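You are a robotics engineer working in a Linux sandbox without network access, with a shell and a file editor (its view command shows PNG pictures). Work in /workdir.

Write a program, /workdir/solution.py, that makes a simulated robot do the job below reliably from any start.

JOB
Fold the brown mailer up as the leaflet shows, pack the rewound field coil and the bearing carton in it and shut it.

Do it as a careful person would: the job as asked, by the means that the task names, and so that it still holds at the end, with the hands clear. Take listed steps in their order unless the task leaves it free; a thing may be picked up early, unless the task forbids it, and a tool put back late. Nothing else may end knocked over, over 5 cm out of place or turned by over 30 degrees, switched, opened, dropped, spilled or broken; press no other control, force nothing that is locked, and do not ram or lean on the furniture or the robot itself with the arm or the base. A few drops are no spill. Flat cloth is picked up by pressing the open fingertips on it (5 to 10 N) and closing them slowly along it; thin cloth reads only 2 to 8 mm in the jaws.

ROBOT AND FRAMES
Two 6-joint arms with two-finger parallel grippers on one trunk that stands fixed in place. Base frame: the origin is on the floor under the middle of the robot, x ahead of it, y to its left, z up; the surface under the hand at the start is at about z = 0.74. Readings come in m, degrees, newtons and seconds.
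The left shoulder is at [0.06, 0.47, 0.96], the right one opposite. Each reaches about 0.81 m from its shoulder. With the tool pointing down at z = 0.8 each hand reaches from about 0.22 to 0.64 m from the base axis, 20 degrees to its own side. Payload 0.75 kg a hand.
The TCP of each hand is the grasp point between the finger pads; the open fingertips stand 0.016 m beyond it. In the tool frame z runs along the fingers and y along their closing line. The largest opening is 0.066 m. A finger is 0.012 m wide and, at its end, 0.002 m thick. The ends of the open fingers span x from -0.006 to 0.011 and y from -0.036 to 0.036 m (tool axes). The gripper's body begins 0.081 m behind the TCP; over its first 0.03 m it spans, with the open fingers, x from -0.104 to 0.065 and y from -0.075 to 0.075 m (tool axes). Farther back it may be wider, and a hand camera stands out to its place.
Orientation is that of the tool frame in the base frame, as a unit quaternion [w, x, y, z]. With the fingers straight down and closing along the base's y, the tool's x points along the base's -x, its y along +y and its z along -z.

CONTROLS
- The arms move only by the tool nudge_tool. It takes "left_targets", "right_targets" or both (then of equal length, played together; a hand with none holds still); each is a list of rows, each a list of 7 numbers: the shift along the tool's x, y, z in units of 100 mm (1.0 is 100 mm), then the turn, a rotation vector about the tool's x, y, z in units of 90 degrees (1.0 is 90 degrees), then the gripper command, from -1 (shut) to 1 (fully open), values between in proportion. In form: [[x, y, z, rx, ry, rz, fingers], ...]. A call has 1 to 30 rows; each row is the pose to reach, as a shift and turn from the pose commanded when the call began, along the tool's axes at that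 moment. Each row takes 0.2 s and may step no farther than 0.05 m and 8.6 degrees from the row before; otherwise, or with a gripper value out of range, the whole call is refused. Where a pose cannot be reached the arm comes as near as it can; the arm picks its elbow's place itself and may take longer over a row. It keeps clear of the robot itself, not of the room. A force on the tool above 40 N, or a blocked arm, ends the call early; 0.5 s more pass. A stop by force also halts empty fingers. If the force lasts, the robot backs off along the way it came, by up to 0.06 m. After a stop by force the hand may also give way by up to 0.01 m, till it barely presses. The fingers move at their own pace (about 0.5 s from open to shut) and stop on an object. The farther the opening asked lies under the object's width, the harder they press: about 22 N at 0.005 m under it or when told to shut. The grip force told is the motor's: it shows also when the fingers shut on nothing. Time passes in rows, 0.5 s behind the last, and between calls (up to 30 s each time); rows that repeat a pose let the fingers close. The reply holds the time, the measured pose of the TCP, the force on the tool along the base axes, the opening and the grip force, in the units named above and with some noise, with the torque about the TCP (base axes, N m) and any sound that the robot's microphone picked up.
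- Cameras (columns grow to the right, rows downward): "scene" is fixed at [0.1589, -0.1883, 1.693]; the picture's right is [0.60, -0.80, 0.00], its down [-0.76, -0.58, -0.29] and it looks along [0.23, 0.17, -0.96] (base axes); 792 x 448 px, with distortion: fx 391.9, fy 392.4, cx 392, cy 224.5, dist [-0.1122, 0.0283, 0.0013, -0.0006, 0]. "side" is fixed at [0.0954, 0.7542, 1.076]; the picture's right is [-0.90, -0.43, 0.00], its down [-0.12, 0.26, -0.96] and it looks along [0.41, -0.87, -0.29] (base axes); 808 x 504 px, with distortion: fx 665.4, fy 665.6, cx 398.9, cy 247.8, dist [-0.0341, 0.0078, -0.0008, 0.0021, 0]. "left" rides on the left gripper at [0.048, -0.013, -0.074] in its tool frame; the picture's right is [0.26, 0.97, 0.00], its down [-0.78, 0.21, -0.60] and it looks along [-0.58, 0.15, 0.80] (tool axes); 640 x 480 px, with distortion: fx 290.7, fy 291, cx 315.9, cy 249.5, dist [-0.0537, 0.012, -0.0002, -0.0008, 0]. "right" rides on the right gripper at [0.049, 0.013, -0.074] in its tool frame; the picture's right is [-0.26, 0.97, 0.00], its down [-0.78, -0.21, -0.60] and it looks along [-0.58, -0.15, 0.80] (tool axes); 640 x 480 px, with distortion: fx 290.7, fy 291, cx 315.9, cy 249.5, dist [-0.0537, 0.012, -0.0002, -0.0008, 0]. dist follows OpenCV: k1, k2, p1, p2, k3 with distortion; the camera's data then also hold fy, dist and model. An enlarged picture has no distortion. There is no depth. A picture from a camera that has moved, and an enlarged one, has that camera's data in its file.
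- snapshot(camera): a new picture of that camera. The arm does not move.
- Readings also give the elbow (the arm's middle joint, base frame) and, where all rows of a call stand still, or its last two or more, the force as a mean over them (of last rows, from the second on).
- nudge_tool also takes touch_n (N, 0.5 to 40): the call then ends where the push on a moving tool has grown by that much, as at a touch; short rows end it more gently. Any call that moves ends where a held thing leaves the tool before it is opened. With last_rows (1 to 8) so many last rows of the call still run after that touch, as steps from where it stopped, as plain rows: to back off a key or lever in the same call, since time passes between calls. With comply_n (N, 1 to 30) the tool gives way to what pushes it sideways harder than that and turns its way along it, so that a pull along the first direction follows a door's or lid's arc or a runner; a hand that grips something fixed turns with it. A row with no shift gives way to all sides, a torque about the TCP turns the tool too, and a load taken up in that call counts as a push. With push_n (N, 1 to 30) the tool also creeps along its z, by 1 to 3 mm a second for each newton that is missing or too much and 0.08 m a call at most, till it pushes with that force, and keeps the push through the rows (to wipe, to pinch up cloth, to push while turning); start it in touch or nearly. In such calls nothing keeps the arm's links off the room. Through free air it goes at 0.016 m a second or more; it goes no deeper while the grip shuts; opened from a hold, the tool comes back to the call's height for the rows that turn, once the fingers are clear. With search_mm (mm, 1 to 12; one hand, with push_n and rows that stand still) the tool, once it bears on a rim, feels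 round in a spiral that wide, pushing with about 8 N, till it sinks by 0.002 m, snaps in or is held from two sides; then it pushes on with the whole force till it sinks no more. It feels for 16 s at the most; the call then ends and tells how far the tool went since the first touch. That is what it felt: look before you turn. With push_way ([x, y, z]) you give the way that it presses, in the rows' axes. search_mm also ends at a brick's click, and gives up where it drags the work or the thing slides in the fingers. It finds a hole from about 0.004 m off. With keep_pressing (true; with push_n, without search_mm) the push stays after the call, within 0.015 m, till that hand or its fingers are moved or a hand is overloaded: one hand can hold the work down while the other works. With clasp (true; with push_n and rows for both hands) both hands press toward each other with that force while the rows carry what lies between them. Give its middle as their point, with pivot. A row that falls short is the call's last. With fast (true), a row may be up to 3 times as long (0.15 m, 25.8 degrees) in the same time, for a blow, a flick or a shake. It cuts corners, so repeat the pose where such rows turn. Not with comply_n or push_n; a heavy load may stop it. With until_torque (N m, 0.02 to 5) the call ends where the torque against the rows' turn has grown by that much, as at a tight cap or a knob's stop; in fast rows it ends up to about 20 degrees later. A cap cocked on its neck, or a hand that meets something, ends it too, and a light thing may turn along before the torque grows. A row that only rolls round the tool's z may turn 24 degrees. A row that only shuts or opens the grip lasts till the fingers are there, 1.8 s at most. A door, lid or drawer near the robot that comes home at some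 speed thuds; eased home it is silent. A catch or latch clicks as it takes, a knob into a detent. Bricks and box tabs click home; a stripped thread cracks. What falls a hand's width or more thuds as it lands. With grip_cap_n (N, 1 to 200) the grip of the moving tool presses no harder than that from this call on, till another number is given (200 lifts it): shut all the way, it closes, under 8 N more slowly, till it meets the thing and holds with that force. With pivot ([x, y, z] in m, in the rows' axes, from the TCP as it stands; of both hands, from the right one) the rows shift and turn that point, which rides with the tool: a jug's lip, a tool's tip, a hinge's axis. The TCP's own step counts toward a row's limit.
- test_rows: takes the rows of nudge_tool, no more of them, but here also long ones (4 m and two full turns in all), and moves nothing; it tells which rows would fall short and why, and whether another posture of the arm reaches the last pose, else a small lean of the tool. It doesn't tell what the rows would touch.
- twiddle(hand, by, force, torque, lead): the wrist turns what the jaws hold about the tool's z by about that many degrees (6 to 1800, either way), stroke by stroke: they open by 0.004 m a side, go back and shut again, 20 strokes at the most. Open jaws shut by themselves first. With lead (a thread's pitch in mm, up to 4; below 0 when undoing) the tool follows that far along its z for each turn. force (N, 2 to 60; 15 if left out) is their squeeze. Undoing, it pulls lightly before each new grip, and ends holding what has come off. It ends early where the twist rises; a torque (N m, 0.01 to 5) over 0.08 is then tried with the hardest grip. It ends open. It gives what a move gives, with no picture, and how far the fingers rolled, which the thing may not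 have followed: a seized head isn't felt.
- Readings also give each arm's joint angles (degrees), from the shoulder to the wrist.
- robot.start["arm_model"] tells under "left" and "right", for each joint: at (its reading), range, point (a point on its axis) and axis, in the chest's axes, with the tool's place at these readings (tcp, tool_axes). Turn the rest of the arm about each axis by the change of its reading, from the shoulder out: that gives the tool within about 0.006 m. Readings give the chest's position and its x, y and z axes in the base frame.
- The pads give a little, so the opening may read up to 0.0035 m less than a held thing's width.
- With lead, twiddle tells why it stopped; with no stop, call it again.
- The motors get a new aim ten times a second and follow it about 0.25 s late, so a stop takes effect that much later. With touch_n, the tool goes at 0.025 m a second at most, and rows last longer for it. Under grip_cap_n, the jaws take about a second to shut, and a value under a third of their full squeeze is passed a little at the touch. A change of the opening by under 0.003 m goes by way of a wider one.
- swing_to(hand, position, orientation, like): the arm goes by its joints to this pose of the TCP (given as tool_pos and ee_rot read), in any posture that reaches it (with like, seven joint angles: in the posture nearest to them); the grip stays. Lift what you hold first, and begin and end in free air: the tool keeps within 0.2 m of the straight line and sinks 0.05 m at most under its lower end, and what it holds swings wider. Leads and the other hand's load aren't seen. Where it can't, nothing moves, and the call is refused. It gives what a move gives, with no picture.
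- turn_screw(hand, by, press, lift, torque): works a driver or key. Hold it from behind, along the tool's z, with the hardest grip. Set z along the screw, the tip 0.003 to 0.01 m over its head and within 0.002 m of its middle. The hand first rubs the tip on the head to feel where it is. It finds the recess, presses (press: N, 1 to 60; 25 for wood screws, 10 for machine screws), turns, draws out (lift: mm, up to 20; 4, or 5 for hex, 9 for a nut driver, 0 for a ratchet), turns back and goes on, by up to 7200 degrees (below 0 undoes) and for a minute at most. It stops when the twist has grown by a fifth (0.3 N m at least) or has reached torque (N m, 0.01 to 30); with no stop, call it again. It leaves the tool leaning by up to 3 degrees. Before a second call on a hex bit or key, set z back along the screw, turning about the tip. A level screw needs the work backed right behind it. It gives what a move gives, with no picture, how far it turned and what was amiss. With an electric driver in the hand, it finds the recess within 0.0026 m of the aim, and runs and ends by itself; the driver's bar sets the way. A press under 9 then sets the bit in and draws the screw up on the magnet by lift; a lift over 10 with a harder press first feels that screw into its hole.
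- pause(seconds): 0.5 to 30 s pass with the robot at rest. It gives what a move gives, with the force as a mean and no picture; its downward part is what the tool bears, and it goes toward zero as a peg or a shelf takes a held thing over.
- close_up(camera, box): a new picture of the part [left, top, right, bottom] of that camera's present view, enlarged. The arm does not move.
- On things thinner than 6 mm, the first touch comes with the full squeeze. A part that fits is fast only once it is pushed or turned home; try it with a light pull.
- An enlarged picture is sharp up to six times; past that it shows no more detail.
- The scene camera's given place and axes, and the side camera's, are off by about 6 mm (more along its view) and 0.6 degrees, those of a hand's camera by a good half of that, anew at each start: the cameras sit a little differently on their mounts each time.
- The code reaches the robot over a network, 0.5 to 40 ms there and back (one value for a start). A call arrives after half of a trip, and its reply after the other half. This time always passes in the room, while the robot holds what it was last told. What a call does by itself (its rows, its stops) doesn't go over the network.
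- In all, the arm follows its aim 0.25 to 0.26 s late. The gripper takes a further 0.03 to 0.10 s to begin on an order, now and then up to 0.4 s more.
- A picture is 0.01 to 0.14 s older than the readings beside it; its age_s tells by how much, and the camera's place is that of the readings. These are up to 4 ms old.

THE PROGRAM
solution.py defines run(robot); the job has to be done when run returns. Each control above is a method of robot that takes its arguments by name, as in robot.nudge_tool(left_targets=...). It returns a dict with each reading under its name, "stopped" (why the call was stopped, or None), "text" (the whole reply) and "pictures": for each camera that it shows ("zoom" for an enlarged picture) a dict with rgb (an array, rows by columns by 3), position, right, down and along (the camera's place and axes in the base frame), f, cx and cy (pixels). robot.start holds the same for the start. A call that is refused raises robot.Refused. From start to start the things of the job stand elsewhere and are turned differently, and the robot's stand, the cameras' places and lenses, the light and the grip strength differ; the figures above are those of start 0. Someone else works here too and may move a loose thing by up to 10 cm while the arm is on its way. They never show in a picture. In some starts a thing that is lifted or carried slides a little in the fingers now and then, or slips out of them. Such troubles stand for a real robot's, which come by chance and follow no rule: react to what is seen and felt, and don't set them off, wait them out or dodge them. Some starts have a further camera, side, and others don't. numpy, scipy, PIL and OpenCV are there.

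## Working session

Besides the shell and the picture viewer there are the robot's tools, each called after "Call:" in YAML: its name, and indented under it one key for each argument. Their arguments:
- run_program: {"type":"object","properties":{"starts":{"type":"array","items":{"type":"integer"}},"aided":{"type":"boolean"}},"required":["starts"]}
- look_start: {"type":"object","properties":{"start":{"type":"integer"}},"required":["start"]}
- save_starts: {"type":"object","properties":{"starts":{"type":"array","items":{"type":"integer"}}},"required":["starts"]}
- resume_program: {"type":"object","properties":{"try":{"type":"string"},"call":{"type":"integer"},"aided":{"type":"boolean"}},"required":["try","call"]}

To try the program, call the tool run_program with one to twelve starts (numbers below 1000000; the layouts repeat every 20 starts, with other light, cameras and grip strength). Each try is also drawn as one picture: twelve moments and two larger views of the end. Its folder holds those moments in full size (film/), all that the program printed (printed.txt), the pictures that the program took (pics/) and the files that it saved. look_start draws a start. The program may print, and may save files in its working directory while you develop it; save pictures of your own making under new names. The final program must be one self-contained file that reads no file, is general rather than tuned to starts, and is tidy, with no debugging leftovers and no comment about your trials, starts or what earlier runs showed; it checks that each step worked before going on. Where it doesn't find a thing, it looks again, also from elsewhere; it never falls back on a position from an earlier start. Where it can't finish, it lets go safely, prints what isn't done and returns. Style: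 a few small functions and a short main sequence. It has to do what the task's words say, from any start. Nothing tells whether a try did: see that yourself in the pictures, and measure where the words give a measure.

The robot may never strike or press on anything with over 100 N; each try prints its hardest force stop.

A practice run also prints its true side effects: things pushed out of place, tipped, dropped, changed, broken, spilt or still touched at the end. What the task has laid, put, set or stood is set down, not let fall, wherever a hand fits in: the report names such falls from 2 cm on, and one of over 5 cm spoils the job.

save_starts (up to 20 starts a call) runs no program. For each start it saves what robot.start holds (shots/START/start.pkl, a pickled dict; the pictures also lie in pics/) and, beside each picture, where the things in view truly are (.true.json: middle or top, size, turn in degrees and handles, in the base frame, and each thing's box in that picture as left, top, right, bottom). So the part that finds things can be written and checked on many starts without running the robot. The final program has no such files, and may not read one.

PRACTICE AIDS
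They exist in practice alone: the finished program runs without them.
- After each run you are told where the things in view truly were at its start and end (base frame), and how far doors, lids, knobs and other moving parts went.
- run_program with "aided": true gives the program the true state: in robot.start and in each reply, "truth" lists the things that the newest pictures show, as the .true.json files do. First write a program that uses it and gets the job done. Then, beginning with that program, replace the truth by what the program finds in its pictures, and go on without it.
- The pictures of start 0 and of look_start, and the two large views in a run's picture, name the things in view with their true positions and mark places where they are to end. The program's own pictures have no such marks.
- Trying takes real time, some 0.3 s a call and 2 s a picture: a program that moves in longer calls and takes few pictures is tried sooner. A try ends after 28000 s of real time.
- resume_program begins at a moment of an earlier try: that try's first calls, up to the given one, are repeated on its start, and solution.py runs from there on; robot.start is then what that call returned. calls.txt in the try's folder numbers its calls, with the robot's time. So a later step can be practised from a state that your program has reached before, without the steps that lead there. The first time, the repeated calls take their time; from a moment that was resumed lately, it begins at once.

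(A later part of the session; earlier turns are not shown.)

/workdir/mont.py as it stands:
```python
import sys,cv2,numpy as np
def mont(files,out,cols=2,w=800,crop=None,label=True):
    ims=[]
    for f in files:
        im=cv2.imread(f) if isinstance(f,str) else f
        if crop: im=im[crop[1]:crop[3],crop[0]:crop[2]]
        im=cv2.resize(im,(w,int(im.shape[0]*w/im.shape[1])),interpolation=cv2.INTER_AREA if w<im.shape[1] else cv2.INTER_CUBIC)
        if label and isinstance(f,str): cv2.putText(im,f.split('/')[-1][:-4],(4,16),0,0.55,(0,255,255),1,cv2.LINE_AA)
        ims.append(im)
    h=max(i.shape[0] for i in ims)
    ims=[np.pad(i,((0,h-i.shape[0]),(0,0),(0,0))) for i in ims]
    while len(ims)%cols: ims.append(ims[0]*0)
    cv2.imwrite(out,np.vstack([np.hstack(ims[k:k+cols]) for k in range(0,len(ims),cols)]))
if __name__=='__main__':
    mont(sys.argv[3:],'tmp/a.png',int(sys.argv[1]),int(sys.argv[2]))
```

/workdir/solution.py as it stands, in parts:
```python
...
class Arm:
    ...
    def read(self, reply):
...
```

```bash
cd /workdir && export OMP_NUM_THREADS=1 OPENBLAS_NUM_THREADS=1; sed -n 60,80p rep.py | cut -c1-260; ls tmp/ck_*.pkl | head -50
```

```text
        s.cmd={}; s.jq={}
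        for i,(n,sd,p) in enumerate((('left',1,[337,104,1040]),('right',-1,[368,-263,975]))):
            s.cmd[n]=(np.array(p,float),np.diag([-1.,1,-1])); q=inverse(sd,*s.cmd[n],np.eye(6)[4]*999); s.jq[n]=[m.joint(f'{n}{k}').qposadr[0] for k in range(6)]
            d.qpos[s.jq[n]]=q; d.ctrl[6*i:6*i+6]=q; d.ctrl[12+i]=.033
            for k in (1,-1): d.joint(f'{n}g{k}').qpos=.033
        s.aim=d.ctrl.copy(); s.hq=[m.joint(n).qposadr[0] for n in PANELS if n!='floor']; s.rest=np.zeros(len(s.hq)); s.seen={}; s.near={}; s.shots=[]; s.q4=180; s.film=None
        for n,v in P.get('set',{}).items():
            for i,k in enumerate([k for k in PANELS if k!='floor']):
                if k.endswith(n): d.joint(k).qpos=s.rest[i]=np.radians(v)
        s.spring()
        s.step(.1); s.start=s.reply()
    def spring(s):
        m=s.m; j=[m.joint(n).id for n in PANELS if n!='floor']; band=s.P['band']*np.maximum(s.rest,0)
        if not hasattr(s,'k0'): s.k0=m.jnt_stiffness[j].copy()
        s.peak=np.maximum(getattr(s,'peak',0),np.maximum(s.d.qpos[s.hq],np.radians(13)+s.rest/.668)); m.jnt_stiffness[j]=s.k0*.92/np.maximum(np.radians(13),np.radians(7.4)+.43*s.peak)
        m.qpos_spring[s.hq]=s.rest-band; m.dof_frictionloss[m.jnt_dofadr[j]]=m.jnt_stiffness[j]*(band+.014)
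    def step(s,T,to=None):
        m,d=s.m,s.d; a0=s.aim.copy(); n=int(round(T/.02))
        for k in range(n):
            if to is not None: s.aim=a0+(to-a0)*(k+1)/n; s.aim[12:]=to[12:]
            d.ctrl[:12]+=(s.aim[:12]-d.ctrl[:12])*.2; d.ctrl[12:]+=np.clip(s.aim[12:]-d.ctrl[12:],-.0014,.0014)
tmp/ck_a_back.pkl
tmp/ck_a_back2.pkl
tmp/ck_a_carton.pkl
tmp/ck_a_coil.pkl
tmp/ck_a_crease.pkl
tmp/ck_a_curlL.pkl
tmp/ck_a_drag.pkl
tmp/ck_a_drag2.pkl
tmp/ck_a_earsL.pkl
tmp/ck_a_earsR.pkl
tmp/ck_a_front.pkl
tmp/ck_a_front2.pkl
tmp/ck_a_lid.pkl
tmp/ck_a_lower.pkl
tmp/ck_a_roll.pkl
tmp/ck_a_sideL.pkl
tmp/ck_a_square.pkl
tmp/ck_a_survey.pkl
tmp/ck_a_tuck.pkl
tmp/ck_a_warm.pkl
tmp/ck_a_wingL.pkl
tmp/ck_a_wingR.pkl
tmp/ck_a_wings.pkl
tmp/ck_b_curlL.pkl
tmp/ck_b_lid.pkl
tmp/ck_b_sideL.pkl
tmp/ck_b_wingR.pkl
tmp/ck_c_carton.pkl
tmp/ck_c_coil.pkl
tmp/ck_c_crease.pkl
tmp/ck_c_wingL.pkl
```

```bash
cd /workdir && export OMP_NUM_THREADS=1 OPENBLAS_NUM_THREADS=1; S="{'front':84,'back':88,'ear':90,'outer':90,'top':90,'inner':90}"; (timeout 550 python3 sim.py crease lid mu=.5 mc=.4 v=0 tries=2 x=349 y=42 a=0 "set=$S" 2>&1 | grep -v "^    " | cut -c1-220) & S2="{'front':84,'back':88,'ear':90,'outer':90,'top':90,'inner':90,'lid':45,'tuck':35,'wing':97}"; (timeout 550 python3 sim.py lid lid mu=.5 mc=.4 v=0 tries=2 x=349 y=42 a=0 "set=$S2" tag="'b'" 2>&1 | grep -v "^    " | cut -c1-220); wait
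```

```text
== lid 120s q4>0 F=85 B=89 L=92 T=86 lfe=90 lbe=90 lw=97 lo=90 lt=89 li=91 rfe=90 rbe=90 rw=98 ro=90 rt=89 ri=91 at=(386,-53,0,h20,t0) 
Traceback (most recent call last):
  File "/workdir/sim.py", line 15, in <module>
  File "/tmp/dev.py", line 1585, in go
  File "/tmp/dev.py", line 1458, in see_to
Trouble: could not fold the left wing
== crease 58s q4>0 F=84 B=85 T=56 lfe=90 lbe=90 lo=89 lt=89 li=91 rfe=90 rbe=90 ro=90 rt=89 ri=91 at=(352,42,0,h0,t0) 
{'front / right-finger1': 17.0, 'front r / right-finger1': 5.8, 'front / right-finger-1': 12.0, 'front r / right-finger-1': 19.6, 'left wing / left-finger-1': 4.5, 'left-finger-1 / lid': 2.9, 'left wing / left-rail': 2.0
```

```bash
cd /workdir && export OMP_NUM_THREADS=1 OPENBLAS_NUM_THREADS=1; (timeout 550 python3 sim.py wingL wingL mu=.5 mc=.4 v=1 tries=1 x=349 y=42 a=0 2>&1 | grep -v "^    " | cut -c1-160 | tail -28) ; cat tmp/wing.py
```

```text
  File "/workdir/sim.py", line 15, in <module>
  File "/tmp/dev.py", line 1585, in go
  File "/tmp/dev.py", line 1458, in see_to
Trouble: could not fold the left wing
33 t72 R26 tip(-91,-150,110.7) e(0.3,-0.2,-0.1) op50.0 | 
34 t73 R6 tip(-61,-56,50.6) e(0.2,-0.2,-0.1) op50.0 | 
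35 t74 R2 tip(-61,-56,50.5) e(0.2,-0.1,-0.2) op3.6 | 
36 t75 R2 tip(-61,-56,50.5) e(0.2,-0.1,-0.2) op3.6 | 
37 t76 R2 tip(-61,-56,51.3) e(-1.2,-0.2,0.4) op3.6 | at=(352,42,1,h0,t0)
38 t77 R1 tip(-62,-57,50.4) e(-1.7,-0.9,-0.4) op3.6 | at=(352,41,0,h1,t0)
39 t82 L25 tip(127,204,142.8) e(-0.2,-0.2,-0.0) op66.0 | 
40 t84 L4 tip(118,134,122.7) e(-0.6,-0.7,-0.0) op66.0 | 
41 t85 L3 tip(86,134,126.1) e(0.5,1.9,-0.5) op65.8 | B=91 L=6 lw=8 at=(352,41,1,h0,t1)
42 t86 L3 tip(67,121,125.9) e(2.3,3.0,0.1) op65.8 | lw=29 at=(353,40,3,h-1,t3)
43 t87 L6 tip(65,90,129.8) e(3.7,-0.9,3.3) op65.9 | F=90 L=5 T=55 lw=17 at=(352,40,9,h-0,t9)
44 t89 L6 tip(62,59,132.6) e(4.1,-3.5,4.9) op63.2 | F=91 lw=11 lo=90 at=(352,40,10,h-0,t10)
45 t90 L3 tip(57,53,128.9) e(4.4,2.4,1.3) op41.7 | F=90 L=3 at=(352,40,9,h-0,t9)
46 t91 L3 tip(63,47,127.3) e(3.9,2.7,0.5) op24.2 | F=87 at=(353,41,6,h-0,t6)
47 t92 L2 tip(69,48,125.1) e(4.5,5.4,-0.8) op12.0 | F=85 L=2 lw=18 at=(353,40,3,h-0,t3)
48 t93 L2 tip(69,48,125.5) e(4.1,4.8,-0.9) op-1.0 | 
49 t96 L11 tip(56,182,156.8) e(0.8,1.2,-0.3) op66.0 | B=87 L=0 T=54 lw=11 lo=89 ro=89 at=(351,42,2,h1,t1)
50 t96 R1 tip(-61,-56,50.7) e(-0.6,0.1,-0.2) op3.6 | at=(352,42,1,h1,t0)
51 t97 R2 tip(-61,-56,50.8) e(-0.5,0.2,-0.1) op40.0 | at=(352,42,0,h1,t0)
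52 t99 R7 tip(-91,-185,110.9) e(-0.3,0.2,0.0) op40.0 | 
53 t106 L30 tip(48,240,141.2) e(0.0,-0.1,-0.0) op66.0 R30 tip(-39,-235,128.7) e(-0.2,0.2,0.2) op66.0 | 
54 t108 L10 tip(-0,231,144.4) e(-0.1,-0.1,-0.0) op66.0 R10 tip(-4,-274,144.6) e(-0.1,0.1,0.2) op66.0 | B=86
-- look 54 wingL (352,42,1) F=85 B=86 T=54 lfe=90 lbe=90 lw=11 lo=89 lt=89 li=91 rfe=90 rbe=90 ro=89 rt=89 ri=91 m0 ERR  coil[ 470 -259] rton[ 349 -289]
{'front / right-finger1': 16.3, 'front r / right-finger1': 5.6, 'front / right-finger-1': 12.0, 'front r / right-finger-1': 17.7, 'left wing / left-finger-1': 4
import sys,re; sys.path.insert(0,'.')
from lib import *
for d in sorted(glob.glob(sys.argv[1])):
    L=open(d+'/lines.txt').read().split('\n'); log={n:r for n,c,kw,r in pickle.load(open(d+'/log.pkl','rb'))}; st=pickle.load(open(d+'/ck_crease.pkl','rb')); g=st['gauge']
    for side,a in (('left','== crease'),('right','== wingL')):
        seg=L[[k for k,l in enumerate(L) if l.startswith(a)][0]:]; S=side[0].upper()
        j=[k for k,l in enumerate(seg) if re.search(S+r'\d+ tip\(1\d\d,-?[12]\d\d,1',l) and k>3][0]; out=''
        arm=FakeArm(side,st[side]['errors'],None)
        for l in seg[j+2:j+7]:
            r=log[int(l.split()[0])]; T={t['name']:t for t in r['truth']}; arm.read(r); p,R=arm.tool(arm.q); tip=p+R@(TIP-Y*arm.side*arm.opening/2)
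            w=T.get(longname(side+' wing')); m=T.get('brown mailer')
            if not w or not m: out+=' -'; continue
            h=m['yaw']+90+g[2]; c=about(Z,g[2])@(np.array(w['centre'])*1000)+np.r_[g[:2],0]; o=about(Z,g[2])@(np.array(m['centre'])*1000)+np.r_[g[:2],0]
            M=about(Z,-h); c=M@(c-o)*[1,arm.side,1]; t=M@(tip-o)*[1,arm.side,1]; e=np.array([-sin(w['now']),cos(w['now']),0]); 
            out+=f" | w{w['now']:3.0f} hinge u{(c-27*e)[0]:3.0f} lap{27-(t-c)@e:3.0f} z{t[2]:.0f}"
        print(d[-2:],S,out)
```

```bash
cd /workdir && export OMP_NUM_THREADS=1 OPENBLAS_NUM_THREADS=1; grep -n "coil" rep.py | cut -c1-300; S="{'front':84,'back':88,'ear':90,'outer':90,'top':90,'inner':90}"; (timeout 550 python3 sim.py coil lid mu=.5 mc=.4 v=0 tries=2 x=349 y=42 a=0 "set=$S" 2>&1 | grep -v "^    " | cut -c1-220)
```

```text
46:    for n,sz,m,p in (('rewound field coil',(31,23,8.5),.02,P['coil']),('bearing carton',(25,25,8.5),.015,P['carton'])):
57:        P=s.P=dict(dict(klid=1,near=.012,k=1.0,band=.09,lim=-90,rho=165,mu=1.1,mc=0.5,noslip=4,x=335,y=30,a=0,edge=170,leaf=660,coil=(470,-260,20),carton=(350,-290,40)),**kw)
104:        for n in ('rewound field coil','bearing carton'):
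Traceback (most recent call last):
  File "/workdir/sim.py", line 15, in <module>
  File "/tmp/dev.py", line 1585, in go
  File "/tmp/dev.py", line 1458, in see_to
Trouble: could not fold the left wing
== coil 45s q4>36 F=84 B=85 lfe=90 lbe=90 lo=90 lt=89 li=91 rfe=90 rbe=90 ro=90 rt=89 ri=91 at=(350,41,0,h-0,t0) 
== carton 29s q4>41 F=84 B=85 lfe=90 lbe=90 lo=89 lt=89 li=91 rfe=90 rbe=90 ro=90 rt=89 ri=91 at=(350,41,0,h-0,t0) 
== crease 38s q4>0 F=84 B=85 T=56 lfe=90 lbe=90 lo=89 lt=89 li=91 rfe=90 rbe=90 ro=90 rt=89 ri=91 at=(352,42,0,h1,t0) 
{'front / right-finger1': 15.7, 'front r / right-finger1': 5.8, 'front / right-finger-1': 11.5, 'front r / right-finger-1': 17.9, 'left wing / left-finger-1': 4.0, 'left-finger-1 / lid': 3.4, 'left wing / left-rail': 1.6
```

```bash
cd /workdir && export OMP_NUM_THREADS=1 OPENBLAS_NUM_THREADS=1; diff <(sed -n '/^def fold_wing/,/^def /p' old/src_052/e_close.py) <(sed -n '/^def fold_wing/,/^def /p' src/e_close.py); python3 tmp/wing.py 'runs/052_*' | cut -c1-200; grep -n "film" rep.py | cut -c1-200
```

```text
6,7c6,7
<         yielded = np.interp(wing - start, [0, 15, 45, 100], [0, 1, 1, .2])
<         folds = {"back": box.folds["back"] + 3 * yielded, "lid": box.folds["lid"] + 9 * yielded}
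---
>         yielded, overlap = np.interp(wing - start, [0, 15, 45, 95], [0, 1, 1, 0]), np.interp(wing, [90, 115], [18, 14])
>         folds = {"back": box.folds["back"] + 2 * yielded, "lid": box.folds["lid"] + 5 * yielded}
11,12c11,12
<         force = push * inward * moment(100, wing, start) / 40 * np.interp(wing, [95, 115], [1, 0])
<         return box.pose(arm, edge - 14 * np.cross(face, Z) - slack * X / 2 + away, 90, 75, sum(folds.values()) - 90, grip, -1,
---
>         force = push * inward * moment(100, wing, start) / 40 * np.interp(wing, [45, 95, 115], [.6, 1, 0])
>         return box.pose(arm, edge - overlap * np.cross(face, Z) - slack * X / 2 + away, 90, 75, sum(folds.values()) - 90, grip, -1,
13a14
>     box.expect(arm, wing=97)
22c23
<     rig.move(arm, *[at(a, 0, slack=10) for a in np.linspace(160, 90, 7)], at(90, 0, (0, 70, 20), 10))
---
>     rig.move(arm, *[at(a, 0, slack=10) for a in np.linspace(160, 90, 7)], at(90, 0, (0, 110, 30), 10))
25d25
<     return {arm.name + " wing": 97}
28c28
< def shut_lid(rig, box):
---
> def on_lid(box, arm, lid, press=2, away=(0, 0, 0)):
20 L  | w 35 hinge u 47 lap  9 z117 | w 58 hinge u 47 lap  8 z113 | w 82 hinge u 53 lap  9 z115 | w103 hinge u 59 lap 10 z123 | w123 hinge u 57 lap 15 z120
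20 R  | w 36 hinge u 46 lap  8 z116 | w 61 hinge u 46 lap  6 z112 | w 80 hinge u 52 lap  6 z116 | w101 hinge u 60 lap  7 z124 | w120 hinge u 57 lap 15 z121
22 L  | w 37 hinge u 46 lap 11 z117 | w 63 hinge u 47 lap  6 z113 | w 81 hinge u 51 lap  8 z115 | w105 hinge u 59 lap  6 z122 | w123 hinge u 55 lap 13 z120
22 R  | w 39 hinge u 48 lap  6 z115 | w 66 hinge u 49 lap -0 z113 | w 82 hinge u 55 lap -0 z117 | w101 hinge u 61 lap  3 z123 | w118 hinge u 57 lap 14 z120
23 L  | w 35 hinge u 49 lap  6 z116 | w 62 hinge u 51 lap  1 z113 | w 81 hinge u 57 lap  1 z117 | w102 hinge u 62 lap  3 z125 | w122 hinge u 56 lap 15 z120
23 R  | w 36 hinge u 46 lap  6 z116 | w 63 hinge u 49 lap  0 z113 | w 81 hinge u 56 lap  1 z118 | w102 hinge u 62 lap  3 z123 | w123 hinge u 57 lap 15 z122
25 L  | w 37 hinge u 46 lap  8 z116 | w 62 hinge u 51 lap  2 z113 | w 82 hinge u 57 lap  3 z116 | w104 hinge u 61 lap  5 z124 | w121 hinge u 57 lap 11 z118
25 R  | w 36 hinge u 47 lap  6 z117 | w 64 hinge u 48 lap  2 z114 | w 81 hinge u 55 lap  2 z117 | w101 hinge u 60 lap  4 z124 | w121 hinge u 57 lap 14 z119
26 L  | w 38 hinge u 47 lap  9 z115 | w 66 hinge u 50 lap  2 z109 | w 81 hinge u 56 lap  2 z114 | w104 hinge u 61 lap  4 z122 | w123 hinge u 55 lap 12 z119
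26 R  | w 36 hinge u 47 lap  5 z115 | w 66 hinge u 50 lap -2 z113 | w 30 hinge u 55 lap 16 z118 | w 24 hinge u 56 lap 39 z124 | w 10 hinge u 54 lap 63 z119
29 L  | w 38 hinge u 47 lap  9 z115 | w 63 hinge u 49 lap  4 z111 | w 82 hinge u 54 lap  5 z116 | w104 hinge u 61 lap  6 z123 | w123 hinge u 54 lap 14 z119
29 R  | w 36 hinge u 46 lap  7 z117 | w 63 hinge u 48 lap  3 z113 | w 82 hinge u 53 lap  3 z116 | w100 hinge u 61 lap  5 z123 | w119 hinge u 57 lap 14 z119
35 L  | w 36 hinge u 47 lap 10 z116 | w 63 hinge u 47 lap  5 z111 | w 82 hinge u 55 lap  6 z116 | w106 hinge u 60 lap  7 z123 | w124 hinge u 56 lap 13 z119
35 R  | w 38 hinge u 48 lap  8 z115 | w 65 hinge u 49 lap  1 z113 | w 83 hinge u 54 lap  1 z118 | w101 hinge u 62 lap  2 z124 | w120 hinge u 57 lap 13 z120
36 L  | w 35 hinge u 48 lap  6 z117 | w 64 hinge u 53 lap -1 z112 | w 82 hinge u 57 lap -1 z115 | w103 hinge u 62 lap  2 z123 | w120 hinge u 58 lap 11 z120
36 R  | w 36 hinge u 46 lap  7 z118 | w 26 hinge u 55 lap  3 z112 | w 26 hinge u 55 lap 18 z118 | w 19 hinge u 57 lap 44 z125 | w  7 hinge u 54 lap 66 z122
65:        s.aim=d.ctrl.copy(); s.hq=[m.joint(n).qposadr[0] for n in PANELS if n!='floor']; s.rest=np.zeros(len(s.hq)); s.seen={}; s.near={}; s.shots=[]; s.q4=180; s.film=None
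118:            if s.film is not None and k%s.film==0: s.shot()
```

```bash
cd /workdir && export OMP_NUM_THREADS=1 OPENBLAS_NUM_THREADS=1; timeout 550 python3 sim.py wingL wingL mu=.5 mc=.4 v=1 tries=1 x=349 y=42 a=0 film=2 "views=((120,50),)" span=.3 "rng=(30,46)" 2>&1 | grep -v "^    " | cut -c1-160 | grep -E "^[0-9]+ t" | sed -n 7,16p; grep -A12 "== crease" runs/052_start20/lines.txt | tail -5; grep -A18 "== crease" runs/052_start20/lines.txt | tail -7
```

```text
68 t136 L25 tip(127,204,142.7) e(-0.2,-0.2,-0.0) op66.0 | 
69 t138 L4 tip(118,134,122.7) e(-0.6,-0.7,-0.0) op66.0 | 
70 t139 L3 tip(86,135,125.8) e(0.5,2.2,-0.7) op65.8 | B=91 L=6 lw=8 ro=89 at=(352,41,1,h1,t0)
71 t140 L3 tip(69,122,125.8) e(3.7,4.6,0.1) op65.8 | L=7 lw=27 at=(353,40,3,h-0,t2)
72 t142 L6 tip(67,91,130.3) e(5.1,-0.2,3.8) op65.9 | F=88 T=55 lw=18 at=(353,41,8,h-0,t7)
73 t143 L6 tip(62,59,132.7) e(4.5,-3.3,5.0) op63.2 | F=91 L=5 lw=12 lo=90 ro=90 at=(352,41,10,h-0,t10)
74 t144 L3 tip(58,54,129.1) e(5.4,3.0,1.5) op41.7 | F=90 L=4 at=(352,41,8,h0,t8)
75 t145 L3 tip(64,48,127.4) e(4.9,3.4,0.6) op24.2 | F=87 L=3 T=54 at=(353,41,5,h0,t5)
76 t146 L2 tip(69,48,125.0) e(4.4,5.3,-0.9) op12.0 | F=85 lw=19 at=(353,41,2,h0,t2)
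77 t147 L2 tip(69,48,125.5) e(4.0,4.7,-0.9) op-1.0 | 
473 t876 L4 tip(104,137,125.7) e(-1.8,-0.9,-0.4) op65.5 | at=(349,39,1,h2,t0)
474 t877 L3 tip(56,129,126.1) e(-9.3,-6.0,-2.0) op65.2 | lw=35 at=(348,40,1,h2,t1)
475 t878 L3 tip(37,116,122.8) e(-7.8,-3.4,-0.7) op65.2 | lw=58 at=(347,40,2,h3,t1)
476 t880 L6 tip(37,86,122.5) e(-5.0,-5.3,-0.5) op65.3 | L=2 lw=82
477 t883 L6 tip(42,59,126.2) e(0.4,-3.0,1.4) op63.1 | F=85 L=-3 lw=103 at=(348,39,1,h2,t0)
477 t883 L6 tip(42,59,126.2) e(0.4,-3.0,1.4) op63.1 | F=85 L=-3 lw=103 at=(348,39,1,h2,t0)
478 t884 L3 tip(41,54,122.5) e(1.9,3.1,-2.3) op41.6 | L=-1 T=55 lw=123 at=(348,39,0,h2,t0)
479 t885 L3 tip(46,46,122.4) e(0.2,1.5,-2.8) op24.2 | L=-2 lw=150
480 t887 L2 tip(51,43,123.4) e(-0.2,0.6,-2.2) op12.7 | B=91 lw=167
481 t888 L2 tip(51,43,123.6) e(-0.8,-0.3,-1.7) op7.5 | L=0 lw=172 at=(348,39,1,h2,t0)
482 t890 L10 tip(37,140,141.3) e(-0.1,-0.9,-2.7) op65.9 | lw=94 rw=1 at=(348,39,0,h2,t0)
483 t891 R1 tip(-60,-56,50.9) e(-0.2,-0.3,-0.0) op2.6 | lw=93 at=(348,39,1,h2,t0)
```

View /workdir/tmp/a.png

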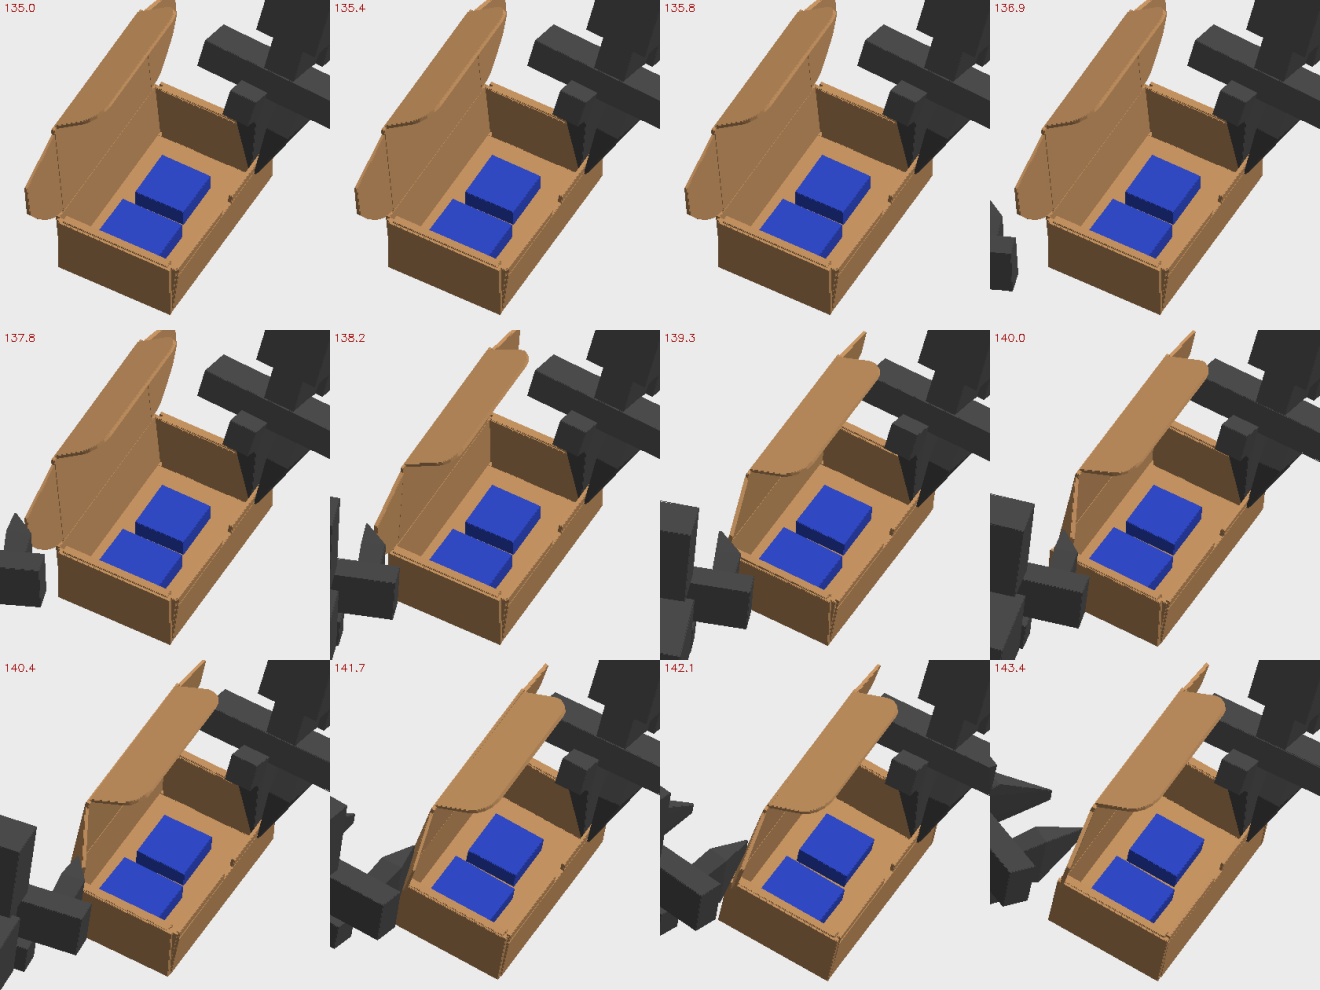

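```bash
cd /workdir && export OMP_NUM_THREADS=1 OPENBLAS_NUM_THREADS=1; V=0 python3 mk.py warm lid && python3 -c "import ast;ast.parse(open('solution.py').read())" && rm -rf old/src_053 && cp -r src old/src_053
```

```text
(no output)
```

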